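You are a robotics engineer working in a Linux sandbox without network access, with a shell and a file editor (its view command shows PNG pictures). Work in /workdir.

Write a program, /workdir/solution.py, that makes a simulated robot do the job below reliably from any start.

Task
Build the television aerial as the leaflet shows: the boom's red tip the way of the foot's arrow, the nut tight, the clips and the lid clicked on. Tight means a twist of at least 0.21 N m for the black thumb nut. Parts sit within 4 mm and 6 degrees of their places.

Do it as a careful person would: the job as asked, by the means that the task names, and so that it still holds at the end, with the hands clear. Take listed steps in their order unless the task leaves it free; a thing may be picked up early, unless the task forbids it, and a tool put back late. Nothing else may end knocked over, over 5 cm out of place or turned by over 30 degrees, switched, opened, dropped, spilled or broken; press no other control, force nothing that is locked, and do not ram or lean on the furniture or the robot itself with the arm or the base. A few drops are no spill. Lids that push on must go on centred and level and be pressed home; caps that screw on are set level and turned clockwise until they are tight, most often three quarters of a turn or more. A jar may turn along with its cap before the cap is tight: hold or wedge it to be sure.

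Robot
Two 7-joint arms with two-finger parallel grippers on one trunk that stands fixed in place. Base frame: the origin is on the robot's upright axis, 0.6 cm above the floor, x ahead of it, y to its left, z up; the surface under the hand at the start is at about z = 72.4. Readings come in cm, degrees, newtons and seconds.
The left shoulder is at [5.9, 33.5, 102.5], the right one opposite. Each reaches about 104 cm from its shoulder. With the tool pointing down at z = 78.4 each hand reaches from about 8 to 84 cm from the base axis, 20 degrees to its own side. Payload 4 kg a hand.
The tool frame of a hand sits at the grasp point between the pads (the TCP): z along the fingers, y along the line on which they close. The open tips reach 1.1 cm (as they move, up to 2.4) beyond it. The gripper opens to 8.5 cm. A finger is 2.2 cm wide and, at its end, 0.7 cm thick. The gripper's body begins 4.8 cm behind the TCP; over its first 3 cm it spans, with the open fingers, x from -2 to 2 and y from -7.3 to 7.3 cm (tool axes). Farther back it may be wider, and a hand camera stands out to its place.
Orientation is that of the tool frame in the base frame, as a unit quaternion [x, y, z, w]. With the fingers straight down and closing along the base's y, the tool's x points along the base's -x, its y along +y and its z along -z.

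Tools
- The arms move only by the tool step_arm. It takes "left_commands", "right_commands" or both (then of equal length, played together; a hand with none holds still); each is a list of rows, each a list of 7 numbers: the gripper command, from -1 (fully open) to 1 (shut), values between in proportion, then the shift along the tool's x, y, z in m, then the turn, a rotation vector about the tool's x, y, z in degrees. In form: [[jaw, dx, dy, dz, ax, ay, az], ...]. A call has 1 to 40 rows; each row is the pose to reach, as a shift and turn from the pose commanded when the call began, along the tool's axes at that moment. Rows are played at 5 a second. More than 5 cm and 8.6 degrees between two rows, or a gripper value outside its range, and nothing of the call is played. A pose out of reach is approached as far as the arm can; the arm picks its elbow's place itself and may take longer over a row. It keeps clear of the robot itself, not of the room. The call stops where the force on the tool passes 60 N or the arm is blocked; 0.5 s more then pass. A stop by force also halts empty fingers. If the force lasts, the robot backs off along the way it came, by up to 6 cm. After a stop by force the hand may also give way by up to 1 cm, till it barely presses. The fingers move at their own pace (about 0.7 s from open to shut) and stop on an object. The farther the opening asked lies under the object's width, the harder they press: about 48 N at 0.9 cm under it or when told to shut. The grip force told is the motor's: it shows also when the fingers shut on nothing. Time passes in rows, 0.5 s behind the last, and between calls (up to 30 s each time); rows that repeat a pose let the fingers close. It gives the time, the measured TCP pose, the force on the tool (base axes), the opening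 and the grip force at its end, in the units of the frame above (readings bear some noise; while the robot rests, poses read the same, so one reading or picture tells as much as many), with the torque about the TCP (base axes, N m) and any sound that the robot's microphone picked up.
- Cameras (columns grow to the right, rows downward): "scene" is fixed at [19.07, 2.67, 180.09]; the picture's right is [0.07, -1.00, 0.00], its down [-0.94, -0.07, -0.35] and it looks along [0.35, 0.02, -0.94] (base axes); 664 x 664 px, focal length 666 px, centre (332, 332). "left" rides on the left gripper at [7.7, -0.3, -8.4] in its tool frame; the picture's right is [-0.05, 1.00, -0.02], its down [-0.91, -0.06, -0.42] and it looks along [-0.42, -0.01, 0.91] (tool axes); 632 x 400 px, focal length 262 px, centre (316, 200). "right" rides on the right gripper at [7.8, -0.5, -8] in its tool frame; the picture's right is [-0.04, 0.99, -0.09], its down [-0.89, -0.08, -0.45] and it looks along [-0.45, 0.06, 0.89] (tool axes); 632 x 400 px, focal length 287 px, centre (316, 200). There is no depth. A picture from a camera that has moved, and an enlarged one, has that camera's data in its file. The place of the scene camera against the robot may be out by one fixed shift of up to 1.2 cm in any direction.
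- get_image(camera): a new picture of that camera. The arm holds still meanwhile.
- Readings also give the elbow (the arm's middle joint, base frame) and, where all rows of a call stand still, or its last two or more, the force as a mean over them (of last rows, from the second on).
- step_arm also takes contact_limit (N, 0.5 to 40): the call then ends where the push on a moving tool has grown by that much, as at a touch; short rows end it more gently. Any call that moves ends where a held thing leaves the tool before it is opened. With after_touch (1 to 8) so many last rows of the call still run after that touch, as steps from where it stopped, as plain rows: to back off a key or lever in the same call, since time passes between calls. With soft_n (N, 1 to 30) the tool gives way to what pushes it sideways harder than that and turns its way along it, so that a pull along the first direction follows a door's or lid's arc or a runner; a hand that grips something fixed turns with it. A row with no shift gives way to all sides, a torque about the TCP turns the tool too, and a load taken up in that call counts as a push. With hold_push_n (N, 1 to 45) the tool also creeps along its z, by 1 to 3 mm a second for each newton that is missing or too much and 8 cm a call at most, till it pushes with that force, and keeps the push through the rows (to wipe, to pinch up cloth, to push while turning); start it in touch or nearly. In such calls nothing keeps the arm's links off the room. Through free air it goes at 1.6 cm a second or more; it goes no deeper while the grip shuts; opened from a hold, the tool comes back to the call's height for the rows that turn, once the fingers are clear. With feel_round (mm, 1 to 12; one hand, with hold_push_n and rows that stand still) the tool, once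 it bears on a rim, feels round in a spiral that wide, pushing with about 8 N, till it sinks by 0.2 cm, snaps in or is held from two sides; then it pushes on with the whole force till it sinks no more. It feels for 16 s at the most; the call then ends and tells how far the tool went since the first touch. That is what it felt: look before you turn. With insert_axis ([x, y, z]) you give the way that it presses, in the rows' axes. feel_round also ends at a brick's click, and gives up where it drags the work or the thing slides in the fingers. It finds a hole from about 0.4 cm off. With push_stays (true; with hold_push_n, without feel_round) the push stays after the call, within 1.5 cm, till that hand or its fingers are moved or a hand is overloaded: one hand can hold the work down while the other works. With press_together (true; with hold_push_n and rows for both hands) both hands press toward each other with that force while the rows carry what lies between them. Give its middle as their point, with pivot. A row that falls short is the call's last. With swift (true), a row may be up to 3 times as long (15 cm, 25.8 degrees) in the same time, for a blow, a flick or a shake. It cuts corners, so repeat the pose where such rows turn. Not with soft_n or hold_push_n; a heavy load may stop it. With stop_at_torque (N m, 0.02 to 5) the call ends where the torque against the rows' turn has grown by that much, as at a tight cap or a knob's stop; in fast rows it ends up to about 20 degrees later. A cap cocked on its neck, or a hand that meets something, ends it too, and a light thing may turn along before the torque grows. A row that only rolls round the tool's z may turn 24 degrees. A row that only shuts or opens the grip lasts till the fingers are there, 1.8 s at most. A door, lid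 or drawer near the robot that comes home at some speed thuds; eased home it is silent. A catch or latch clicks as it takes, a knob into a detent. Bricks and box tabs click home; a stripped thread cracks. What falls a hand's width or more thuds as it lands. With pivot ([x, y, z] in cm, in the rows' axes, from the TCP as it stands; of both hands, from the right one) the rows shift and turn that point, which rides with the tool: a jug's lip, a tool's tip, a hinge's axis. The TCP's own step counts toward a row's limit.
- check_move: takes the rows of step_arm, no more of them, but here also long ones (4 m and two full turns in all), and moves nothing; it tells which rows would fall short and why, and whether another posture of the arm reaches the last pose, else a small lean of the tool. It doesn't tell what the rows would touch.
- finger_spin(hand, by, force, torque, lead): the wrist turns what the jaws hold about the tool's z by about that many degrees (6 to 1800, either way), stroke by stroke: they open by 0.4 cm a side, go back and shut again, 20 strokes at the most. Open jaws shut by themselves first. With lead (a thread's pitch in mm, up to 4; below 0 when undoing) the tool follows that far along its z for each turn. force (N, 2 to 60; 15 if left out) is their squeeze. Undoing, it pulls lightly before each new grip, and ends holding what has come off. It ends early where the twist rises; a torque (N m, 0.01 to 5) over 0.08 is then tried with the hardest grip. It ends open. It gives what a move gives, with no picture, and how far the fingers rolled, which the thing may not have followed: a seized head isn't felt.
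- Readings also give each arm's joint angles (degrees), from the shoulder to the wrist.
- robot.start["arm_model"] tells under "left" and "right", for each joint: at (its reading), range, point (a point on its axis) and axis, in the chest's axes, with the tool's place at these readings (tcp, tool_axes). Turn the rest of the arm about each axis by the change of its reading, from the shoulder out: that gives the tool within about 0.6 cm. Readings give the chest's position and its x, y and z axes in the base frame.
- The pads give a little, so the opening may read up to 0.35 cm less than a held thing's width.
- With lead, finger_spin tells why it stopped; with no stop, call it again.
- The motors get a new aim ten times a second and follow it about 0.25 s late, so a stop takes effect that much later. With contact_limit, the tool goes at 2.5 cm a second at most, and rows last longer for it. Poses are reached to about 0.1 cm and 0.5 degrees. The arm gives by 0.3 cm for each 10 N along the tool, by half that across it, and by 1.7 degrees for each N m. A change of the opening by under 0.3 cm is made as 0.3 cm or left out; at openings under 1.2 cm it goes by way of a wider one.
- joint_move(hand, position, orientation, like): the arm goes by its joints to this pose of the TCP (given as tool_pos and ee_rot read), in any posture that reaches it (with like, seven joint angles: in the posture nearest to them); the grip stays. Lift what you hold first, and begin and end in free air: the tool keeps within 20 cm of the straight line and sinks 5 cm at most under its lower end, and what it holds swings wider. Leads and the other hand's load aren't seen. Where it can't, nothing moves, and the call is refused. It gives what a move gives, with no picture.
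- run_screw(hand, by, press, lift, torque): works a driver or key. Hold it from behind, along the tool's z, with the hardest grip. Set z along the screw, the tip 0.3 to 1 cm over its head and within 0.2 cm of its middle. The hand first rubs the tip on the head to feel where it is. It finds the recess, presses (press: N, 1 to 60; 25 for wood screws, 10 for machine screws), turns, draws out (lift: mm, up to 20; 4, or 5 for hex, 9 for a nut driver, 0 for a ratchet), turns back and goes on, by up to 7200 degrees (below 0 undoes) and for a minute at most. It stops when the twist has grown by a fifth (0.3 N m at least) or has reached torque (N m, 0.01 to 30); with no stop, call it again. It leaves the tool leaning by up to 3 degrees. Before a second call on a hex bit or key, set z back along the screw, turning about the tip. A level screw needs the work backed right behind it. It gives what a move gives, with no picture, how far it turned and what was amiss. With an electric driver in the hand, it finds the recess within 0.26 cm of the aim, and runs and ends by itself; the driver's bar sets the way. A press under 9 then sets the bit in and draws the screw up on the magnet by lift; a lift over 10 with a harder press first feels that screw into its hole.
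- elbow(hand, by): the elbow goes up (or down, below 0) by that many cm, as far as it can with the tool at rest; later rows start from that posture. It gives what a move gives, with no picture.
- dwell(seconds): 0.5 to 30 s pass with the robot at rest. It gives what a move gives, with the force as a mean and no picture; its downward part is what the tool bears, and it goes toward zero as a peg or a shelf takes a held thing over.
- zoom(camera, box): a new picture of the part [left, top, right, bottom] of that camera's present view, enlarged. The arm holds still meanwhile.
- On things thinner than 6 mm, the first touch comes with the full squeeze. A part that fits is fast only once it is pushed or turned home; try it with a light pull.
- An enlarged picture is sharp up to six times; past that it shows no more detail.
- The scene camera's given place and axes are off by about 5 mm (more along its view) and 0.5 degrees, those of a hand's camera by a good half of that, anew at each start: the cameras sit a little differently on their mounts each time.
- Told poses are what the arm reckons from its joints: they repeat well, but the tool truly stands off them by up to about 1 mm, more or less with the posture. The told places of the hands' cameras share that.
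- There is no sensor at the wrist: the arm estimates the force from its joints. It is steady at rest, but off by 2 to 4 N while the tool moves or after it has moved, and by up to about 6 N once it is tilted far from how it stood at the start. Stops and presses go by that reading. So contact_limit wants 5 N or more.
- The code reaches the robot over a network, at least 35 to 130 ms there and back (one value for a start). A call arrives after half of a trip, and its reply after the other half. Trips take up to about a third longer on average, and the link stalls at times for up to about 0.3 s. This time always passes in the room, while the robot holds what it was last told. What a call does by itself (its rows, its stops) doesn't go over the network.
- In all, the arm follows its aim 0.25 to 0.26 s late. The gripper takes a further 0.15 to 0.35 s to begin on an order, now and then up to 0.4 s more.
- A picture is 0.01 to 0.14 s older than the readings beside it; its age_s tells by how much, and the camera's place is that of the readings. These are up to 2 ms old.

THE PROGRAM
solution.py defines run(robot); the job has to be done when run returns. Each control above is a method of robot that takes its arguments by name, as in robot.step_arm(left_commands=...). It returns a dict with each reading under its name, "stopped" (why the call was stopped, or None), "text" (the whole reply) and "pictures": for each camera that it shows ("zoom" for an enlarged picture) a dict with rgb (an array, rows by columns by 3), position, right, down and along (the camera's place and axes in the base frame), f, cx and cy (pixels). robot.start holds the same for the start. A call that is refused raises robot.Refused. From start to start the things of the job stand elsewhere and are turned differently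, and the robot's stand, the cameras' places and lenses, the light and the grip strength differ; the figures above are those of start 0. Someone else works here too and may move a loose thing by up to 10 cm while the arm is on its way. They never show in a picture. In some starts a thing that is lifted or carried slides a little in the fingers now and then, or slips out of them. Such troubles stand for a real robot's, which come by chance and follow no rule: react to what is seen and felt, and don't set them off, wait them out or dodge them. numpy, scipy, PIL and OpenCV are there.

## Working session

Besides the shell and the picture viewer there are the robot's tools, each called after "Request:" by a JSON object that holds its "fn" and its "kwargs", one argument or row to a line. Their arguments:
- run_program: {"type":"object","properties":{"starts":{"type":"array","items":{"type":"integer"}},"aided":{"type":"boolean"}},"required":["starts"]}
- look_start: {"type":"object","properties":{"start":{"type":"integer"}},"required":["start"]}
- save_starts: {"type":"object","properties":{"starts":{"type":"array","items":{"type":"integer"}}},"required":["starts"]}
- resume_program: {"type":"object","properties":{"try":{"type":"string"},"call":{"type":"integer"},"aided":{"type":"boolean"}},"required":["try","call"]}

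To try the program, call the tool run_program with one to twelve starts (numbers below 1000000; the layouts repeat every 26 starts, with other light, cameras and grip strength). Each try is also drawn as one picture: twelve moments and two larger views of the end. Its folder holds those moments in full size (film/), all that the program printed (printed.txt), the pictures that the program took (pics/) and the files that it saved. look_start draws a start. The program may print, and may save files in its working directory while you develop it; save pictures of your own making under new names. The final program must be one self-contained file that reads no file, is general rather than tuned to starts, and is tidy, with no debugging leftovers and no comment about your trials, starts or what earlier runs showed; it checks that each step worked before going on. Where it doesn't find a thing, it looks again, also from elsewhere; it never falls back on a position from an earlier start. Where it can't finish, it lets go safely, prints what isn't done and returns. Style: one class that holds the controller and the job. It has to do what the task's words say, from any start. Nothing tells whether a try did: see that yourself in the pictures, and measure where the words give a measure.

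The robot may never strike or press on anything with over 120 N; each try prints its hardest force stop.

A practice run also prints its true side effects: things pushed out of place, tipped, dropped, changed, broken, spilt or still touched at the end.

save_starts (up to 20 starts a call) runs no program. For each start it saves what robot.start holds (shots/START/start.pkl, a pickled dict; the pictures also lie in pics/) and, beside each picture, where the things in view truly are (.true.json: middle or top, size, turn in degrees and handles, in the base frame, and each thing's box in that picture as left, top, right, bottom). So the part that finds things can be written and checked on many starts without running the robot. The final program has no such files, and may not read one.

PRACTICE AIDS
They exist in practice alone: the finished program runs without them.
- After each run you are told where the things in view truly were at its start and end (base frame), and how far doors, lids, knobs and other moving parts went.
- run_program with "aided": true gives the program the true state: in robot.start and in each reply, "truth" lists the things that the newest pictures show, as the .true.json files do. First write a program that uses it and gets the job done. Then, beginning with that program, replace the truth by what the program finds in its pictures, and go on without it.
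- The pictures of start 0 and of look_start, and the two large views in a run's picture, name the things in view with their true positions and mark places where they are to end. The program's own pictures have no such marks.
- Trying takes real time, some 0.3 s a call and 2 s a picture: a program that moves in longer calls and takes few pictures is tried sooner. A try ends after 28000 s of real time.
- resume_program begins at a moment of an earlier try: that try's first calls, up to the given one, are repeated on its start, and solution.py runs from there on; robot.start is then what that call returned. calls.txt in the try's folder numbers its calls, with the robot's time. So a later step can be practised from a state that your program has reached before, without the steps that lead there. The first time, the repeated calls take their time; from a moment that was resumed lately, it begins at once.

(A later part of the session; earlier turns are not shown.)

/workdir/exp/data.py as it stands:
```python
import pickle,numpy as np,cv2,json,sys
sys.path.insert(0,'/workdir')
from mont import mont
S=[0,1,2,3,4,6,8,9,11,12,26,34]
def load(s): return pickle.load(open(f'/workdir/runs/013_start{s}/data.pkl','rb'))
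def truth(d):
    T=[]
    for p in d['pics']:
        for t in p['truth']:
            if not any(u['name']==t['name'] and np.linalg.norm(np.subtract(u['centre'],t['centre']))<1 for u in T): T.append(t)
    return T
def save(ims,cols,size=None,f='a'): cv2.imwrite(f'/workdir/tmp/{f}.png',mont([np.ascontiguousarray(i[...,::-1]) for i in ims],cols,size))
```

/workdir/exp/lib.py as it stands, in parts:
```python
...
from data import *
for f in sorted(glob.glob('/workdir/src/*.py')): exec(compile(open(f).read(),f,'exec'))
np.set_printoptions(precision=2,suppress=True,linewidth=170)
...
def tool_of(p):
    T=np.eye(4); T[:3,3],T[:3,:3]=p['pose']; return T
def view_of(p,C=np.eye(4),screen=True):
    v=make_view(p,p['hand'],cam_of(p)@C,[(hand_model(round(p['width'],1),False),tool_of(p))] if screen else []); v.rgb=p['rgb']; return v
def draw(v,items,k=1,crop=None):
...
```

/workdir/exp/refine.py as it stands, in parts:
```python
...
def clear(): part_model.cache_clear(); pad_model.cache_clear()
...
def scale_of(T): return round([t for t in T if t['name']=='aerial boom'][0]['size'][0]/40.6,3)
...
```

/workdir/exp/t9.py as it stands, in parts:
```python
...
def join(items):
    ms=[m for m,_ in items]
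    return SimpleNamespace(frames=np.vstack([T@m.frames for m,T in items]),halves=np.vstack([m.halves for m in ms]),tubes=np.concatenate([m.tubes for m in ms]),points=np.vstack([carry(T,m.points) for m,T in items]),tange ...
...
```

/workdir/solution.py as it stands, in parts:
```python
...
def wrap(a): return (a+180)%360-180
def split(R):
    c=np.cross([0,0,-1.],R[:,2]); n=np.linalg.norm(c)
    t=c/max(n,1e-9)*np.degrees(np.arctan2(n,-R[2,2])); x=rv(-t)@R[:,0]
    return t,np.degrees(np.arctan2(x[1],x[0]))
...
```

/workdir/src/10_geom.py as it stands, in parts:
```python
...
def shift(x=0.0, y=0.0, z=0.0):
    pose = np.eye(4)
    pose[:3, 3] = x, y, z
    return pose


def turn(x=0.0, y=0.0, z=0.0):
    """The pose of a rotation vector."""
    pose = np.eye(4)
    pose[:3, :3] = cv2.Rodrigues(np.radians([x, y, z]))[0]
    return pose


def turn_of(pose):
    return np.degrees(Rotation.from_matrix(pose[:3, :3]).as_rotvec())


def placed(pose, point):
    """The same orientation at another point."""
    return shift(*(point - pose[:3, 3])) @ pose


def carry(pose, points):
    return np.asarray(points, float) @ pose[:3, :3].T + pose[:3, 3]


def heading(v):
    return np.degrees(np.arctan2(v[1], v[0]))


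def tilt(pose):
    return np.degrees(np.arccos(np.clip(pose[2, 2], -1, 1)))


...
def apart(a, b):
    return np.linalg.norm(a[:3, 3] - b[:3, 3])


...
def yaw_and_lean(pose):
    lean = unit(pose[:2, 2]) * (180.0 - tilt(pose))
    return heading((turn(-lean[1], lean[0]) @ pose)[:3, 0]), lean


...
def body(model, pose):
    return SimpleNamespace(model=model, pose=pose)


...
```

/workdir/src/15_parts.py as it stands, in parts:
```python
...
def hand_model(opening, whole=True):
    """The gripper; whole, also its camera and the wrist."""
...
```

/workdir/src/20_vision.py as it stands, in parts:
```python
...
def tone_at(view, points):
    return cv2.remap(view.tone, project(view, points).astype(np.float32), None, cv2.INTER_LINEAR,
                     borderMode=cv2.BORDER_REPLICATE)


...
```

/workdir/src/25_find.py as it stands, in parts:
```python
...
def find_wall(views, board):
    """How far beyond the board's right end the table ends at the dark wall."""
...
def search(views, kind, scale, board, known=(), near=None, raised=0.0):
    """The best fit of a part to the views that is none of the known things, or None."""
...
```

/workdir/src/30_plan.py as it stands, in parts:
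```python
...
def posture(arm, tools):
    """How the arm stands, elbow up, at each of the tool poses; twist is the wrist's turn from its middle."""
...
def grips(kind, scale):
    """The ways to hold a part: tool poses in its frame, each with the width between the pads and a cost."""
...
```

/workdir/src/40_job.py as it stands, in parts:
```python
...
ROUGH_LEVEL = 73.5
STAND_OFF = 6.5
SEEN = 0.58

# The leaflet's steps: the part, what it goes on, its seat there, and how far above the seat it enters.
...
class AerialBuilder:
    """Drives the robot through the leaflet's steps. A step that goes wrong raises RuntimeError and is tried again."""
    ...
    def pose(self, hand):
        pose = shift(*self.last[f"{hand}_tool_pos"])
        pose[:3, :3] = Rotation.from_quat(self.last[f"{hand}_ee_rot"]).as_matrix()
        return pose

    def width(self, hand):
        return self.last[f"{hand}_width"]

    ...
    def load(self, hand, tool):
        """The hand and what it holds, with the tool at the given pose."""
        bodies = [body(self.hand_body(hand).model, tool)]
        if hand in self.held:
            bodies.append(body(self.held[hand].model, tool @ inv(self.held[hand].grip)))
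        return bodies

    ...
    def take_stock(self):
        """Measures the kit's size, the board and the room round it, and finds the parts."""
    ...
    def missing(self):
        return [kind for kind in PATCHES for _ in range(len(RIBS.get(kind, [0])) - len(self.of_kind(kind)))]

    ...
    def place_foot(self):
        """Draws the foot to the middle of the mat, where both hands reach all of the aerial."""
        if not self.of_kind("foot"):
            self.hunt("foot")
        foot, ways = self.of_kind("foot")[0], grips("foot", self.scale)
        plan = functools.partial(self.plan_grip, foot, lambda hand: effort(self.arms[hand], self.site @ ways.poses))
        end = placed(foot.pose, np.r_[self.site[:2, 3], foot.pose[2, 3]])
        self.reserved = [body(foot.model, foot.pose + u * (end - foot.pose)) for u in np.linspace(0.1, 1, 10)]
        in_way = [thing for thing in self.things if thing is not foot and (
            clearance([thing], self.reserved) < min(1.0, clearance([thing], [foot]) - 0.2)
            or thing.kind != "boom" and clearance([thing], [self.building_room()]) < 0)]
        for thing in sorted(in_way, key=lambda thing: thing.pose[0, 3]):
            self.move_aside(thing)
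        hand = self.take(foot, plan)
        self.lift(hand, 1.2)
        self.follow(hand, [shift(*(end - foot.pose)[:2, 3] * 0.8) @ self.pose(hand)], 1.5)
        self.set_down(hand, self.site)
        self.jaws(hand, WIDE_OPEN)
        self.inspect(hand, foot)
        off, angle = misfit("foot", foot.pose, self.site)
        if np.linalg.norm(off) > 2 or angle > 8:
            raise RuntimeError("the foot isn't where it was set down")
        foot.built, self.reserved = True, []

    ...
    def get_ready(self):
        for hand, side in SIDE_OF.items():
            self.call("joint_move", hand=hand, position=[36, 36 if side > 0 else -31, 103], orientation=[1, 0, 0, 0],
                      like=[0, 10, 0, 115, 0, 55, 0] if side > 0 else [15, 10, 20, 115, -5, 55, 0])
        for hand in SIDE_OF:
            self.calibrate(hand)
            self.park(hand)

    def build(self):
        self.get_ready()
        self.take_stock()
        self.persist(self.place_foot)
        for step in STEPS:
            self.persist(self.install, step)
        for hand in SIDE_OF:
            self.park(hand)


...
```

View /workdir/start0/pics/000_scene.png

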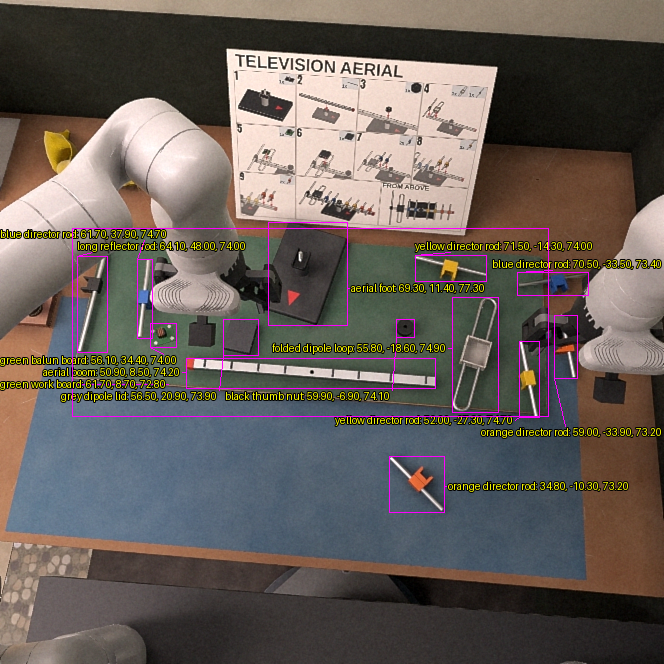

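```bash
cd /workdir && df -h . | tail -1 && du -sh runs && cat > mk.sh <<'EOF'
#!/bin/bash
# mk.sh            -> final solution
# mk.sh dev [more] -> with the dev appendix (and further files)
cd /workdir
cat src/*.py > solution.py
if [ "$1" = dev ]; then shift; cat exp/dev.py "$@" >> solution.py; fi
python3 -m py_compile solution.py && wc -l solution.py
EOF
chmod +x mk.sh
cat > exp/dev.py <<'EOF'


# ======================================================================== DEV ONLY
import pickle, time, traceback, os, sys
np.set_printoptions(precision=2, suppress=True, linewidth=170)
KIND = {'aerial foot': 'foot', 'aerial boom': 'boom', 'green balun board': 'balun', 'black thumb nut': 'nut',
        'long reflector rod': 'reflector', 'folded dipole loop': 'dipole', 'grey dipole lid': 'lid',
        'blue director rod': 'blue', 'yellow director rod': 'yellow', 'orange director rod': 'orange'}
RESUME = None
STOP_AFTER = 99
_print = print
_log = []
_me = []
def log(*a):
    if not _log: _log.append(open('log.txt', 'w'))
    b = _me[0]
    _print('%4d %6.1f' % (b.n, b.last['time']), ' ' * b.depth + ' '.join(str(x) for x in a), file=_log[0], flush=True)
def print(*a):
    log('PRINT', *a); _print('[%d]' % _me[0].n, *a)
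def brief(x):
    if isinstance(x, np.ndarray) and x.shape == (4, 4):
        if x[2, 2] < -0.2:
            y, l = yaw_and_lean(x); return 'T(%.2f %.2f %.2f y%.0f l%.0f,%.0f)' % (*x[:3, 3], y, *l)
        return 'P(%.2f %.2f %.2f y%.1f t%.1f)' % (*x[:3, 3], wrap(heading(x[:3, 1]) - 90), tilt(x))
    if isinstance(x, SimpleNamespace): return (getattr(x, 'kind', '') + brief(x.pose)) if hasattr(x, 'pose') else 'view'
    if isinstance(x, (list, tuple)): return '[' + ' '.join(brief(y) for y in x[:4]) + ('..' if len(x) > 4 else '') + ']'
    if isinstance(x, (float, np.floating)): return '%.2f' % x
    if callable(x): return 'f'
    return str(x)
_fit = fit
_fits = []
def fit(pairs, pose, *a, **k):
    r = _fit(pairs, pose, *a, **k); _fits.append((pairs, pose, a, k, r)); del _fits[:-6]; return r
def slim(v):
    d = {k: x for k, x in vars(v).items() if k not in ('tone', 'coarse')}; return d
class Dev(AerialBuilder):
    def __init__(s, robot):
        s.n = 0; s.depth = 0; s.nv = 0; s.truth = robot.start.get('truth'); _me.append(s); s.t0 = time.time()
        super().__init__(robot)
    def call(s, name, **k):
        s.n += 1
        r = super().call(name, **k)
        if r.get('truth'): s.truth = r['truth']
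        if name not in ('get_image', 'zoom'):
            for h in SIDE_OF:
                if k.get('hand') == h or h + '_commands' in k or name == 'dwell' and h == getattr(s, 'lasthand', None):
                    s.lasthand = h; l = s.last
                    extra = [x for x in r['text'].split('\n') if not x.startswith(('left', 'right', 'chest', 'time', 'stopped', 'stops so'))]
                    log('.', name[:5], h[0], len(k.get(h + '_commands', [])), {a: b for a, b in k.items() if 'comm' not in a and a != 'hand'} or '',
                        brief(s.pose(h)), 'F', l[h + '_contact_force'], 'Tz', l[h + '_torque'][2], 'w', l[h + '_width'], 'g', l[h + '_grasp_force'],
                        'J', [round(j) for j in l[h + '_joint angles']], 'tw%.0f' % posture(s.arms[h], s.pose(h)).twist,
                        'E', [round(j) for j in l[h + '_elbow']], 'STOP ' + r['stopped'] if r['stopped'] else '', extra or '')
        return r
    def view(s, hand, picture):
        v = super().view(hand, picture); s.nv += 1; v.id = s.n; v.tool = s.pose(hand); v.truth = s.truth; v.width = s.width(hand)
        os.makedirs('v', exist_ok=True)
        pickle.dump({**slim(v), 'png': cv2.imencode('.png', np.rint(picture['rgb']).astype('u1'))[1]}, open('v/%d.pkl' % s.n, 'wb'))
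        return v
    def err(s, thing):
        if not s.truth: return ''
        m = thing.model; c = carry(thing.pose, (m.points.min(0) + m.points.max(0)) / 2)
        T = [t for t in s.truth if KIND.get(t['name']) == thing.kind]
        if not T: return 'no truth'
        t = min(T, key=lambda t: np.linalg.norm(t['centre'] - c))
        return 'ERR %s yaw %.1f/%s tilt %.1f/%s z %s' % (c - t['centre'], wrap(heading(thing.pose[:3, 1]) - 90), t['yaw'], tilt(thing.pose), t['tilt'], t['foot_top_z'])
    def keep(s, tag, k=1):
        os.makedirs('f', exist_ok=True)
        F = [([(m, v.id, v.screens) for m, v in p], pose, a, kw, r) for p, pose, a, kw, r in _fits[-k:]]
        pickle.dump(F, open('f/%d_%s.pkl' % (s.n, tag), 'wb'))
        return ' '.join('sc %.2f n%d mv %s %.1f' % (r.score, r.count, r.pose[:3, 3] - pose[:3, 3], np.linalg.norm(turn_of(inv(pose) @ r.pose))) for _, pose, _, _, r in F)
    def refit(s, thing, views, *a, **k):
        r = super().refit(thing, views, *a, **k); log('refit', brief(thing), r, s.keep(thing.kind), s.err(thing)); return r
    def refit_held(s, hand, views):
        t = s.held[hand]
        try: return super().refit_held(hand, views)
        finally: log('refit_held', brief(t), s.keep('held', 2), s.err(t))
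    def refit_aerial(s, *a, **k):
        try: return super().refit_aerial(*a, **k)
        finally: log('refit_aerial', s.keep('aerial'), [s.err(t) for t in s.things if t.built][-1:])
    def add(s, *a):
        r = super().add(*a); log('add', brief(s.things[-1]), s.err(s.things[-1])); return r
    def checkpoint(s, tag):
        os.makedirs('c', exist_ok=True)
        pickle.dump({k: v for k, v in vars(s).items() if k not in ('robot', 'last', 'depth', 't0')}, open('c/%d.pkl' % s.n, 'wb')); log('CHECKPOINT', tag)
    def persist(s, action, *a):
        s.stage = getattr(s, 'stage', -1) + 1
        if s.stage < s.skip: return
        if s.stage > STOP_AFTER: raise SystemExit
        s.checkpoint(s.stage); return super().persist(action, *a)
    skip = 0
def traced(name):
    inner = getattr(Dev, name)
    def f(s, *a, **k):
        log('>', name, *map(brief, a)); s.depth += 1; t = time.process_time()
        try: r = inner(s, *a, **k)
        except RuntimeError as e:
            if not hasattr(e, 'seen'): e.seen = 1; log('RAISE', e); s.checkpoint('err')
            raise
        finally: s.depth -= 1
        if r is not None and name not in ('survey',): log('<', name, brief(r), 'cpu %.1f' % (time.process_time() - t))
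        return r
    setattr(Dev, name, f)
for _n in vars(AerialBuilder):
    if _n not in ('__init__ call pose width push play follow jaws floor hand_body obstacles load lifted view zoom sharp_view add of_kind missing '
                  'refit refit_held refit_aerial room_for building_room seat_effort seat_for meetings seat_of persist close_views forget '
                  'over_boom twist_felt roll back_off lift settle park built loose').split() and callable(getattr(AerialBuilder, _n)) and not _n.startswith('__'):
        traced(_n)
def run(robot):
    b = Dev(robot)
    if RESUME:
        vars(b).update(pickle.load(open(RESUME, 'rb'))); b.skip = b.stage; b.stage = -1
        b.truth = robot.start.get('truth')
    try: b.build()
    except SystemExit: pass
    except Exception: log(traceback.format_exc()); _print(traceback.format_exc()[-700:])
    b.checkpoint('end')
    _print('end: stage', getattr(b, 'stage', -1), 'calls', b.n, 't', b.last['time'], 'cpu %.0f' % time.process_time())
EOF
python3 - <<'EOF'
import re
s=open('/workdir/exp/lib.py').read()
s=s.replace("[(hand_model(round(p['width'],1),False),tool_of(p))]","[body(hand_model(round(p['width'],1),False),tool_of(p))]")
open('/workdir/exp/lib.py','w').write(s)
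s=open('/workdir/src/40_job.py').read()
s=s.replace("""        self.get_ready()
        self.take_stock()
""","""        self.persist(self.get_ready)
        self.persist(self.take_stock)
""")
open('/workdir/src/40_job.py','w').write(s)
EOF
cat > exp/t10.py <<'EOF'
from refine import *
CAL=pickle.load(open('cal.pkl','rb'))
class Fake:
    class Refused(Exception): pass
for s in map(int,sys.argv[1:]):
    d=load(s); T=truth(d); sc=scale_of(T)
    r=Fake(); r.start=d['start']; b=AerialBuilder(r)
    if s==0:
        print(b.arms)
        for p in d['pics'][::3]:
            h=p['hand']; st=posture(b.arms[h],tool_of(p)); print(h,p['state'][h+'_joint angles'],p['state'][h+'_elbow'],'|',st.elbow,'bend %.0f twist %.0f'%(st.bend,st.twist),yaw_and_lean(tool_of(p)))
    V=[view_of(p,CAL[s,p['hand']]) for p in d['pics'] if p['tag']=='survey']
    b.survey=lambda o=0:V
    t0=time.time(); b.take_stock()
    t=[t for t in T if 'work board' in t['name']][0]
    print(s,'scale',b.scale,sc,'board',b.board.pose[:3,3],t['centre'][:2],t['foot_top_z'][1],b.board.half*2,t['size'],'wall',find_wall(V,b.board),'missing',b.missing(),'%.0fs'%(time.time()-t0),flush=True)
    del b.survey
    pickle.dump({k:v for k,v in vars(b).items() if k!='robot'},open(f'/workdir/tmp/st{s}.pkl','wb'))
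EOF
cd exp && (OMP_NUM_THREADS=1 python3 t10.py 0 1 2 3 4 6 > ../tmp/o1 2>&1 & OMP_NUM_THREADS=1 python3 t10.py 8 9 11 12 26 34 > ../tmp/o2 2>&1; wait; cat ../tmp/o1 ../tmp/o2)
```

```text
/dev/vda        252G  2.5G   79G   4% /
1.1G	runs
{'left': namespace(shoulder=array([  5.89,  33.54, 102.48]), upper=np.float64(42.07452198183599), fore=np.float64(31.451432399812887), wrist=np.float64(30.950006462034864), side=1), 'right': namespace(shoulder=array([  5.78, -33.48, 102.48]), upper=np.float64(42.07884266469314), fore=np.float64(31.446370219788484), wrist=np.float64(30.95002100160838), side=-1)}
right [21.2, -0.3, -16.2, 109.5, 8.9, 60.6, -41.1] [5.81, -33.71, 144.6] | [  5.7  -33.54 144.56] bend 61 twist -42 (np.float64(-0.11539931549705279), array([13.1,  0.1]))
right [15.1, 30.9, -27.2, 108.1, 19.5, 45.7, 37.1] [26.81, -28.0, 138.71] | [ 22.13 -22.14 139.56] bend 44 twist 55 (np.float64(89.83791869503706), array([-0.  , -0.16]))
left [4.3, -4.2, -22.3, 112.8, 4.8, 59.5, -29.0] [2.8, 33.81, 144.41] | [  3.42  34.96 144.46] bend 60 twist 33 (np.float64(0.23056620601146033), array([12.86, -0.09]))
left [-7.6, 34.6, -10.2, 105.3, 11.2, 31.2, -9.4] [29.51, 36.7, 137.21] | [ 29.43  33.41 137.35] bend 31 twist 0 (np.float64(-0.11505172743130604), array([ 9.76, -0.01]))
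left [9.8, 43.0, -25.3, 95.3, 46.3, 53.1, 49.6] [34.2, 28.7, 133.52] | [ 30.25  21.58 134.64] bend 45 twist -65 (np.float64(-109.72106250112512), array([10.25, 15.24]))
left [10.3, 32.3, -33.9, 108.0, 24.1, 47.2, 33.1] [27.9, 29.69, 138.21] | [ 22.13  22.32 139.64] bend 44 twist -55 (np.float64(-90.0), array([-0.08,  0.24]))
0 scale 1.017 1.017 board [61.8   8.49 73.3 ] [61.7, 8.7] 73.2 [28.69 78.15] [79.5, 29.1, 0.8] wall 18.199999999999967 missing [] 20s
1 scale 0.939 0.941 board [61.63 -5.43 74.53] [61.8, -5.5] 74.4 [30.61 80.46] [81.2, 31.0, 0.8] wall 17.59999999999997 missing [] 18s
2 scale 0.993 0.993 board [71.31 12.15 73.61] [71.5, 12.3] 73.5 [29.79 78.16] [78.8, 30.0, 0.8] wall 21.799999999999955 missing [] 24s
3 scale 0.954 0.953 board [61.85 10.82 73.64] [61.9, 10.9] 73.6 [30.17 80.73] [81.3, 30.5, 0.8] wall 17.19999999999997 missing [] 22s
4 scale 1.042 1.044 board [67.45 14.53 74.88] [67.5, 14.5] 74.8 [28.39 76.86] [77.6, 28.8, 0.8] wall 18.999999999999964 missing [] 35s
6 scale 1.031 1.032 board [67.1   5.91 74.74] [69.4, 5.7] 74.6 [26.39 77.53] [78.1, 30.9, 0.8] wall 18.799999999999965 missing ['yellow', 'blue'] 33s
8 scale 0.977 0.983 board [64.52 14.36 74.43] [64.5, 14.3] 74.1 [28.78 78.17] [79.2, 29.3, 0.8] wall 18.199999999999967 missing [] 20s
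9 scale 1.078 1.081 board [70.15  1.28 73.92] [70.5, 1.2] 73.6 [28.83 82.61] [83.4, 29.6, 0.8] wall 16.199999999999974 missing [] 39s
11 scale 1.059 1.059 board [67.28  4.81 73.64] [67.3, 4.8] 73.6 [29.76 82.91] [83.7, 30.4, 0.7] wall 15.999999999999975 missing [] 17s
12 scale 0.923 1.005 board [66.24 -8.1  76.7 ] [66.5, -8.2] 73.5 [28.18 76.26] [79.8, 30.7, 0.8] wall 17.999999999999968 missing [] 42s
26 scale 1.013 1.017 board [61.62  8.46 73.57] [61.7, 8.7] 73.2 [28.62 78.06] [79.5, 29.1, 0.8] wall 17.999999999999968 missing [] 18s
34 scale 0.983 0.983 board [64.38 14.42 74.15] [64.5, 14.3] 74.1 [28.98 78.65] [79.2, 29.3, 0.8] wall 18.399999999999967 missing ['orange'] 28s
```

```bash
cd /workdir && cat > exp/dry.py <<'EOF'
"""dry run of the planner on a fake robot"""
from lib import *
import os; os.makedirs('/workdir/tmp/dry',exist_ok=True)
exec(compile(open('/workdir/exp/dev.py').read(),'dev','exec'))
class Fake:
    class Refused(Exception): pass
    def __init__(s,last): s.start=dict(last); s.l=s.start; s.t=0
    def step_arm(s,left_commands=None,right_commands=None,**k):
        h='left' if left_commands else 'right'; rows=np.array(left_commands or right_commands); b=s.b
        prev=np.eye(4)
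        for r in rows:
            P=shift(*r[1:4]*100)@turn(*r[4:]); a=turn_of(inv(prev)@P)
            assert apart(P,prev)<=5 and np.linalg.norm(a)<=(24 if np.abs(a[:2]).max()<1e-4 else 8.6),(apart(P,prev),a)
            prev=P
            st=posture(b.arms[h],b.pose(h)@P)
            if abs(st.twist)>172 or st.reach>73 or st.reach<25 or st.bend>116: log('LIMIT',st); s.lim=getattr(s,'lim',0)+1
        assert len(rows)<=40
        P=b.pose(h)@P; l=dict(b.last); l[h+'_tool_pos']=list(P[:3,3]); l[h+'_ee_rot']=list(Rotation.from_matrix(P[:3,:3]).as_quat())
        w=(1-rows[-1,0])/2*8.5; l[h+'_width']=round(max(w,b.held[h].width if h in b.held else getattr(b,'gw',0)),2)
        s.t+=len(rows)/5+.7; l.update(time=s.t,text='',stopped=None); return l
    def dwell(s,seconds): s.t+=seconds; return dict(s.b.last)
class Dry(Dev):
    def close_views(s,*a,**k): s.robot.t+=1; return []
    def refit(s,*a,**k): return True
    def refit_held(s,*a,**k): return True
    def refit_aerial(s,*a,**k): return True
    def checkpoint(s,t): pass
    def close_on(s,h,t,i,*a):
        s.gw=grips(t.kind,s.scale).widths[i]
        try: return super().close_on(h,t,i,*a)
        finally: s.gw=0
    def bear_on(s,*a,**k): s.clicks+=1
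    def twist_felt(s,h): s.tw=getattr(s,'tw',0)+1; return s.tw
for s in map(int,sys.argv[1:]):
    os.makedirs(f'/workdir/tmp/dry/{s}',exist_ok=True); os.chdir(f'/workdir/tmp/dry/{s}'); _log.clear(); _me.clear()
    st=pickle.load(open(f'/workdir/tmp/st{s}.pkl','rb')); r=Fake(st['last']); b=Dry(r); r.b=b
    vars(b).update({k:v for k,v in st.items() if k in('things','board','site','scale','room')}); b.truth=None; b.skip=2
    for h in SIDE_OF: b.last[h+'_ee_rot']=[1,0,0,0]
    t=time.time()
    try: b.build()
    except Exception: _print(traceback.format_exc()[-900:])
    _print(s,'stage',b.stage,'calls',b.n,'t %.0f cpu %.0f'%(r.t,time.time()-t),'lim',getattr(r,'lim',0),flush=True)
EOF
cd exp && OMP_NUM_THREADS=1 timeout 500 python3 dry.py 0
```

```text
no free place for the boom; trying again
no free place for the boom
no free place for the boom; trying again
no free place for the boom
no room for the fingers at the lid; trying again
no free place for the boom
no free place for the boom; trying again
no free place for the boom
no way to grip the lid; trying again
no free place for the boom
Traceback (most recent call last):
  File "/workdir/exp/dry.py", line 40, in <module>
    try: b.build()
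         ~~~~~~~^^
  File "dev", line 95, in f
  File "/workdir/src/40_job.py", line 730, in build
    self.persist(self.place_foot)
    ~~~~~~~~~~~~^^^^^^^^^^^^^^^^^
  File "dev", line 89, in persist
  File "/workdir/src/40_job.py", line 717, in persist
    raise RuntimeError("too many setbacks")
RuntimeError: too many setbacks

0 stage 2 calls 57 t 132 cpu 33 lim 1
```

```bash
cd /workdir && cat > ed.py <<'EOF'
"""tiny edit helper: rep(file, old, new)"""
import glob
def rep(old,new,f=None):
    fs=[f] if f else [g for g in sorted(glob.glob('/workdir/src/*.py')) if old in open(g).read()]
    assert len(fs)==1,(fs,old[:80])
    s=open(fs[0]).read(); assert s.count(old)==1,(s.count(old),old[:80]); open(fs[0],'w').write(s.replace(old,new))
def setdef(new,after=None):
    """replace the def (function or method) of the same name, or insert after the def named `after`"""
    import re
    new=new.strip('\n')+'\n'
    m=re.search(r'^( *)def (\w+)\(',new,re.M); ind,name=m.groups()
    pat=re.compile(r'^(?:'+ind+r'@.*\n)*'+ind+r'def '+(after or name)+r'\(.*\n(?:(?:'+ind+r' .*)?\n)*?(?=\n*(?:'+(' {0,%d}'%len(ind))+r'\S|\Z))',re.M)
    for g in sorted(glob.glob('/workdir/src/*.py')):
        s=open(g).read(); k=pat.search(s)
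        if k:
            s=s[:k.end()]+('\n' if ind else '\n\n')+new+s[k.end():] if after else s[:k.start()]+new+s[k.end():]
            open(g,'w').write(s); return
    raise KeyError(after or name)
def deldef(name,ind='    '):
    import re
    pat=re.compile(r'^(?:'+ind+r'@.*\n)*'+ind+r'def '+name+r'\(.*\n(?:(?:'+ind+r' .*)?\n)*',re.M)
    for g in sorted(glob.glob('/workdir/src/*.py')):
        s=open(g).read(); k=pat.search(s)
        if k: open(g,'w').write(s[:k.start()]+s[k.end():]); return
    raise KeyError(name)
EOF
python3 - <<'EOF'
from ed import *
rep("""        end = placed(foot.pose, np.r_[self.site[:2, 3], foot.pose[2, 3]])
        self.reserved = [body(foot.model, foot.pose + u * (end - foot.pose)) for u in np.linspace(0.1, 1, 10)]
""","""        way = (self.site - foot.pose)[:2, 3]
        end = shift(*way * np.clip((LIFTING_REACH - foot.pose[0, 3]) / min(way[0], -1), 0, 1)) @ foot.pose
        self.reserved = [body(foot.model, foot.pose + u * (end - foot.pose)) for u in np.linspace(0.1, 1, 10)]
        self.reserved.append(body(foot.model, self.site))
""")
rep("shift(*(end - foot.pose)[:2, 3] * 0.8)","shift(*(end - foot.pose)[:2, 3])")
rep("STAND_OFF = 6.5\n","STAND_OFF = 6.5\nLIFTING_REACH = 50.0\n")
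EOF
cd exp && OMP_NUM_THREADS=1 timeout 500 python3 dry.py 0; grep LIMIT ../tmp/dry/0/log.txt | head
```

```text
no way to grip the reflector; trying again
no way to grip the reflector; trying again
no way to grip the reflector; trying again
no way to grip the reflector; trying again
no way to grip the reflector; trying again
Traceback (most recent call last):
  File "/workdir/exp/dry.py", line 40, in <module>
    try: b.build()
         ~~~~~~~^^
  File "dev", line 95, in f
  File "/workdir/src/40_job.py", line 735, in build
    self.persist(self.install, step)
    ~~~~~~~~~~~~^^^^^^^^^^^^^^^^^^^^
  File "dev", line 89, in persist
  File "/workdir/src/40_job.py", line 720, in persist
    raise RuntimeError("too many setbacks")
RuntimeError: too many setbacks

0 stage 6 calls 123 t 248 cpu 85 lim 0
```

```bash
cd /workdir && grep -v " \. " tmp/dry/0/log.txt | grep -v travel | cut -c1-170 | head -120
```

```text
   0    0.0 > build
   0    0.0  > place_foot
   0    0.0   > move_aside orangeP(36.15 -11.22 73.09 y138.0 t89.1)
   0    0.0    > uncover orangeP(36.15 -11.22 73.09 y138.0 t89.1) f 0
   0    0.0    > take orangeP(36.15 -11.22 73.09 y138.0 t89.1) f
   0    0.0     > plan_grip orangeP(36.15 -11.22 73.09 y138.0 t89.1) f
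   0    0.0     < plan_grip [right 2998 2.27] cpu 0.4
   2    5.0     > inspect right orangeP(36.15 -11.22 73.09 y138.0 t89.1)
   2    5.0     > close_on right orangeP(36.15 -11.22 73.09 y138.0 t89.1) 2998 2.27
   6   12.4    < take right cpu 0.5
   7   14.3    > free_place right
   7   14.3    < free_place P(38.30 -27.41 73.30 y89.8 t90.0) cpu 0.5
   7   14.3    > set_down right P(38.30 -27.41 73.30 y89.8 t90.0)
   8   16.8     > feel right T(35.57 -25.01 75.08 y-0 l0,0)
   9   19.5     < feel 0.00 cpu 0.0
   9   19.5     > let_go right
  11   22.5   > move_aside boomP(50.93 8.21 73.20 y89.6 t0.1)
  11   22.5    > uncover boomP(50.93 8.21 73.20 y89.6 t0.1) f 0
  11   22.5     > plan_grip boomP(50.93 8.21 73.20 y89.6 t0.1) f
  11   22.5     < plan_grip [left 98 3.02] cpu 0.1
  11   22.5     > plan_grip boomP(50.93 8.21 73.20 y89.6 t0.1) f
  11   22.5     < plan_grip [left 98 3.02] cpu 0.0
  11   22.5    > take boomP(50.93 8.21 73.20 y89.6 t0.1) f
  11   22.5     > plan_grip boomP(50.93 8.21 73.20 y89.6 t0.1) f
  11   22.5     < plan_grip [left 98 3.02] cpu 0.0
  13   28.7     > inspect left boomP(50.93 8.21 73.20 y89.6 t0.1)
  13   28.7     > close_on left boomP(50.93 8.21 73.20 y89.6 t0.1) 98 3.02
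  17   36.1    < take left cpu 0.2
  18   38.0    > free_place left
  18   38.0    < free_place P(25.96 8.64 72.53 y89.6 t0.0) cpu 3.1
  18   38.0    > set_down left P(25.96 8.64 72.53 y89.6 t0.0)
  19   40.9     > feel left T(25.98 12.10 75.17 y-90 l0,-0)
  20   43.6     < feel 0.00 cpu 0.0
  20   43.6     > let_go left
  22   46.6   > move_aside dipoleP(55.78 -18.58 73.27 y75.5 t0.8)
  22   46.6    > uncover dipoleP(55.78 -18.58 73.27 y75.5 t0.8) f 0
  22   46.6    > take dipoleP(55.78 -18.58 73.27 y75.5 t0.8) f
  22   46.6     > plan_grip dipoleP(55.78 -18.58 73.27 y75.5 t0.8) f
  22   46.6     < plan_grip [right 18 5.57] cpu 0.1
  25   53.5     > inspect right dipoleP(55.78 -18.58 73.27 y75.5 t0.8)
  25   53.5     > close_on right dipoleP(55.78 -18.58 73.27 y75.5 t0.8) 18 5.57
  29   60.9    < take right cpu 0.2
  30   62.8    > free_place right
  30   62.8    < free_place P(58.34 -18.50 73.30 y44.8 t0.0) cpu 0.2
  30   62.8    > set_down right P(58.34 -18.50 73.30 y44.8 t0.0)
  31   64.9     > feel right T(58.34 -18.50 77.13 y-45 l0,0)
  32   67.6     < feel 0.00 cpu 0.0
  32   67.6     > let_go right
  34   70.6   > move_aside lidP(56.53 20.95 73.13 y81.4 t0.3)
  34   70.6    > uncover lidP(56.53 20.95 73.13 y81.4 t0.3) f 0
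  34   70.6    > take lidP(56.53 20.95 73.13 y81.4 t0.3) f
  34   70.6     > plan_grip lidP(56.53 20.95 73.13 y81.4 t0.3) f
  34   70.6     < plan_grip [left 18 6.14] cpu 0.1
  37   76.7     > inspect left lidP(56.53 20.95 73.13 y81.4 t0.3)
  37   76.7     > close_on left lidP(56.53 20.95 73.13 y81.4 t0.3) 18 6.14
  41   84.1    < take left cpu 0.2
  42   86.0    > free_place left
  42   86.0    < free_place P(53.52 23.52 73.30 y89.8 t0.0) cpu 0.1
  42   86.0    > set_down left P(53.52 23.52 73.30 y89.8 t0.0)
  43   87.5     > feel left T(53.52 23.52 75.73 y-0 l-0,0)
  44   90.2     < feel 0.00 cpu 0.0
  44   90.2     > let_go left
  46   93.2   > take footP(69.31 11.46 73.30 y166.1 t0.1) f
  46   93.2    > plan_grip footP(69.31 11.46 73.30 y166.1 t0.1) f
  46   93.2    < plan_grip [left 7 3.96] cpu 0.1
  48   96.4    > inspect left footP(69.31 11.46 73.30 y166.1 t0.1)
  48   96.4    > close_on left footP(69.31 11.46 73.30 y166.1 t0.1) 7 3.96
  52  103.8   < take left cpu 0.1
  54  109.2   > set_down left P(34.93 3.00 72.50 y89.8 t0.0)
  55  112.3    > feel left T(34.94 3.21 79.31 y-90 l-0,-10)
  56  115.0    < feel 0.00 cpu 0.0
  56  115.0    > let_go left
  59  119.1   > inspect left footP(34.93 3.00 72.35 y89.8 t0.0)
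  59  119.1  > install [boom foot [0 0 5.50] 2.60]
  59  119.1   > fetch boom P(34.93 3.00 77.94 y89.8 t0.0)
  59  119.1    > plan_fetch boomP(25.96 8.64 72.38 y89.6 t0.0) P(34.93 3.00 77.94 y89.8 t0.0)
  59  119.1     > plan_grip boomP(25.96 8.64 72.38 y89.6 t0.0) f f
  59  119.1     < plan_grip [left 98 2.42] cpu 0.1
  59  119.1    < plan_fetch [left 98 2.42] cpu 0.1
  59  119.1    > uncover boomP(25.96 8.64 72.38 y89.6 t0.0) f
  59  119.1    > plan_fetch boomP(25.96 8.64 72.38 y89.6 t0.0) P(34.93 3.00 77.94 y89.8 t0.0)
  59  119.1     > plan_grip boomP(25.96 8.64 72.38 y89.6 t0.0) f f
  59  119.1     < plan_grip [left 98 2.42] cpu 0.1
  59  119.1    < plan_fetch [left 98 2.42] cpu 0.1
  59  119.1    > take boomP(25.96 8.64 72.38 y89.6 t0.0) f
  59  119.1     > plan_fetch boomP(25.96 8.64 72.38 y89.6 t0.0) P(34.93 3.00 77.94 y89.8 t0.0)
  59  119.1      > plan_grip boomP(25.96 8.64 72.38 y89.6 t0.0) f f
  59  119.1      < plan_grip [left 98 2.42] cpu 0.1
  59  119.1     < plan_fetch [left 98 2.42] cpu 0.1
  60  121.8     > inspect left boomP(25.96 8.64 72.38 y89.6 t0.0)
  60  121.8     > close_on left boomP(25.96 8.64 72.38 y89.6 t0.0) 98 2.42
  64  129.2    < take left cpu 0.1
  65  131.1   < fetch left cpu 0.3
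  65  131.1   > seat left [boom foot [0 0 5.50] 2.60]
  65  131.1    > aim left [boom foot [0 0 5.50] 2.60]
  65  131.1    < aim T(34.95 6.46 80.74 y-90 l-0,0) cpu 0.0
  66  133.4    > look_at_seat left [boom foot [0 0 5.50] 2.60]
  66  133.4    < look_at_seat [] cpu 0.0
  66  133.4    > aim left [boom foot [0 0 5.50] 2.60]
  66  133.4    < aim T(34.95 6.46 80.74 y-90 l-0,0) cpu 0.0
  67  135.3    > feel left T(34.95 6.46 80.39 y-90 l-0,0) 7.00 0.20
  68  140.2    < feel 0.00 cpu 0.0
  68  140.2   > let_go left 0.70
  70  143.2   > check_seated left boomP(34.93 3.00 77.59 y89.8 t0.0) [boom foot [0 0 5.50] 2.60]
  71  144.3    > look_at_seat left [boom foot [0 0 5.50] 2.60]
  71  144.3    < look_at_seat [] cpu 0.0
  71  144.3  > install [nut foot [0 0 7.00] 1.10]
  71  144.3   > fetch nut P(34.93 3.00 79.47 y89.8 t0.0)
  71  144.3    > plan_fetch nutP(59.94 -6.81 73.26 y0.0 t0.3) P(34.93 3.00 79.47 y89.8 t0.0)
  71  144.3     > plan_grip nutP(59.94 -6.81 73.26 y0.0 t0.3) f f
  71  144.3     < plan_grip [right 52 4.35] cpu 0.1
  71  144.3    < plan_fetch [right 52 4.35] cpu 0.1
  71  144.3    > uncover nutP(59.94 -6.81 73.26 y0.0 t0.3) f
  71  144.3    > plan_fetch nutP(59.94 -6.81 73.26 y0.0 t0.3) P(34.93 3.00 79.47 y89.8 t0.0)
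  71  144.3     > plan_grip nutP(59.94 -6.81 73.26 y0.0 t0.3) f f
  71  144.3     < plan_grip [right 52 4.35] cpu 0.0
  71  144.3    < plan_fetch [right 52 4.35] cpu 0.0
  71  144.3    > take nutP(59.94 -6.81 73.26 y0.0 t0.3) f
  71  144.3     > plan_fetch nutP(59.94 -6.81 73.26 y0.0 t0.3) P(34.93 3.00 79.47 y89.8 t0.0)
  71  144.3      > plan_grip nutP(59.94 -6.81 73.26 y0.0 t0.3) f f
```

```bash
cd /workdir/exp && cat > t11.py <<'EOF'
from refine import *
CAL=pickle.load(open('cal.pkl','rb'))
ims=[]
for s in [0,1,2,3,4,6,8,9,11,12,26,34]:
    d=load(s); T=truth(d); t=[t for t in T if 'work board' in t['name']][0]
    B=shift(*t['centre'][:2],t['foot_top_z'][1])@turn(z=wrap(t['yaw']*2+180)/2); L=t['size'][0]/2
    V=[view_of(p,CAL[s,p['hand']]) for p in d['pics'] if p['tag']=='survey']
    c=carry(B,(0,L+5,0)); v=min(V,key=lambda v:np.linalg.norm((v.eye-c)[:2]))
    g=np.stack(np.meshgrid(np.arange(25,-25,-.125),np.arange(L+28,L-12,-.125),0,indexing='ij'),-1)[:,:,0]
    im=np.clip(np.exp(tone_at(v,carry(B,g)))-25,0,255).astype('u1')
    for y in (0,4.5,10): cv2.line(im,(int((28-y)*8),0),(int((28-y)*8),30),(255,255,0))
    e=carry(inv(B),v.eye); cv2.putText(im,f'{s} eye {e[0]:.0f} {e[1]-L:.0f} {e[2]:.0f}',(5,390),0,.6,(255,255,0),2)
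    ims.append(im)
    print(s,[(t['name'],np.round(carry(inv(B),t['centre'])-[0,L,0],1),t['size']) for t in T if t['name'] not in KIND and 'work' not in t['name']], max((round(carry(inv(B),t['centre'])[1]-L,1),KIND[t['name']]) for t in T if t['name'] in KIND))
save(ims,4)
EOF
python3 t11.py
```

```text
Traceback (most recent call last):
  File "/workdir/exp/t11.py", line 14, in <module>
    print(s,[(t['name'],np.round(carry(inv(B),t['centre'])-[0,L,0],1),t['size']) for t in T if t['name'] not in KIND and 'work' not in t['name']], max((round(carry(inv(B),t['centre'])[1]-L,1),KIND[t['name']]) for t in T if t['name'] in KIND))
                                                                      ~^^^^^^^^
KeyError: 'size'
```

```bash
cd /workdir/exp && sed -i "s/,1),t\['size'\])/,1),t.get('size'))/" t11.py && python3 t11.py | cut -c1-420
```

```text
0 [('red valve', array([-2.9,  8.5,  3.2]), [3.0, 3.0, 6.9]), ('aerial leaflet', array([ 27.4, -44.8,  12.4]), [41.8, 19.2, 26.4]), ('tall glass valve', array([3.1, 8.5, 4.9]), [3.0, 3.0, 10.2]), ('black metal valve', array([-2.8, 14.2,  3. ]), [3.0, 3.0, 6.5]), ('yellow cloth', array([26.2,  3.2,  1.4]), None)] (np.float64(-0.5), 'reflector')
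1 [('red valve', array([-3.1,  7.4,  3.3]), [3.1, 3.1, 7.1]), ('black metal valve', array([-3.1, 13.4,  3.1]), [3.1, 3.1, 6.7]), ('aerial leaflet', array([ 26.5, -41.2,  11.9]), [40.3, 18.5, 25.4]), ('tall glass valve', array([3. , 7.4, 5. ]), [3.1, 3.1, 10.5])] (np.float64(-4.5), 'reflector')
2 [('red valve', array([-4. ,  5.3,  3.4]), [3.1, 3.1, 7.2]), ('tall glass valve', array([2.2, 5.4, 5.1]), [3.1, 3.1, 10.6]), ('black metal valve', array([-8.4, 12.9,  2.6]), [3.1, 3.1, 6.8]), ('aerial leaflet', array([ 27. , -42.4,  12.1]), [40.7, 18.6, 25.7]), ('white cartridge fuse', array([ 2.1, 11.4,  1.2]), [0.6, 0.6, 3.1])] (np.float64(-2.3), 'reflector')
3 [('red valve', array([-3.6,  7.3,  3.4]), [3.1, 3.1, 7.2]), ('tall glass valve', array([2.7, 7.3, 5.1]), [3.1, 3.1, 10.6]), ('aerial leaflet', array([ 27.3, -46.4,  11.6]), [39.3, 18.0, 24.8]), ('black metal valve', array([-8.1, 12.9,  2.6]), [3.1, 3.1, 6.8]), ('white cartridge fuse', array([ 2.7, 13.3,  1.1]), [0.6, 0.6, 3.1])] (np.float64(1.0), 'balun')
4 [('red valve', array([-3.2,  9.1,  3.4]), [3.2, 3.2, 7.3]), ('tall glass valve', array([7.9, 8. , 4.6]), [3.2, 3.2, 10.8]), ('aerial leaflet', array([ 27.6, -40.8,  12.3]), [41.7, 19.1, 26.3]), ('black metal valve', array([-3.2, 15.2,  3.2]), [3.2, 3.2, 6.9])] (np.float64(3.1), 'reflector')
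6 [('aerial leaflet', array([ 27.1, -38.9,  11.7]), [39.4, 18.0, 24.9]), ('red valve', array([-3.5,  9. ,  3.3]), [3.0, 3.0, 7.0]), ('tall glass valve', array([2.6, 9.1, 5. ]), [3.0, 3.0, 10.4]), ('black metal valve', array([-3.6, 14.9,  3.1]), [3.0, 3.0, 6.7])] (np.float64(3.3), 'reflector')
8 [('red valve', array([-3.4,  8.5,  3.3]), [3.0, 3.0, 7.0]), ('tall glass valve', array([2.7, 8.5, 4.9]), [3.0, 3.0, 10.3]), ('aerial leaflet', array([ 27.2, -39.5,  12. ]), [40.4, 18.5, 25.5]), ('black metal valve', array([-3.4, 14.4,  3.1]), [3.0, 3.0, 6.6]), ('white cartridge fuse', array([ 2.6, 14.4,  1.1]), [0.6, 0.6, 3.0])] (np.float64(-0.9), 'balun')
9 [('aerial leaflet', array([ 26.4, -42.3,  11.8]), [39.7, 18.2, 25.1]), ('red valve', array([-3.4,  6.3,  3.4]), [3.1, 3.1, 7.2]), ('black metal valve', array([-7.9,  9.7,  2.6]), [3.1, 3.1, 6.8]), ('tall glass valve', array([2.8, 6.4, 5.1]), [3.1, 3.1, 10.6])] (np.float64(-2.5), 'reflector')
11 [('aerial leaflet', array([ 27.3, -41.7,  11.9]), [40.2, 18.4, 25.4]), ('red valve', array([-3.3,  6.3,  3.3]), [3.0, 3.0, 6.9]), ('tall glass valve', array([2.6, 6.4, 4.9]), [3.0, 3.0, 10.2]), ('black metal valve', array([-3.4, 12.1,  3.1]), [3.0, 3.0, 6.6])] (np.float64(-5.7), 'reflector')
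12 [('red valve', array([-4.2,  7.1,  3.3]), [3.1, 3.1, 7.1]), ('black metal valve', array([-4.2, 13. ,  3.1]), [3.1, 3.1, 6.7]), ('aerial leaflet', array([ 27.5, -40.6,  12.4]), [41.8, 19.2, 26.4]), ('tall glass valve', array([1.9, 7. , 5. ]), [3.1, 3.1, 10.5])] (np.float64(0.1), 'reflector')
26 [('red valve', array([-2.9,  8.5,  3.2]), [3.0, 3.0, 6.9]), ('aerial leaflet', array([ 27.4, -44.8,  12.4]), [41.8, 19.2, 26.4]), ('tall glass valve', array([3.1, 8.5, 4.9]), [3.0, 3.0, 10.2]), ('black metal valve', array([-2.8, 14.2,  3. ]), [3.0, 3.0, 6.5])] (np.float64(-0.5), 'reflector')
34 [('red valve', array([-3.4,  8.5,  3.3]), [3.0, 3.0, 7.0]), ('tall glass valve', array([2.6, 8.6, 4.9]), [3.0, 3.0, 10.3]), ('aerial leaflet', array([ 27.2, -39.5,  12. ]), [40.4, 18.5, 25.5]), ('black metal valve', array([-3.4, 14.4,  3.1]), [3.0, 3.0, 6.6]), ('yellow cloth', array([25.8,  3.5,  1.4]), None)] (np.float64(-0.9), 'balun')
```

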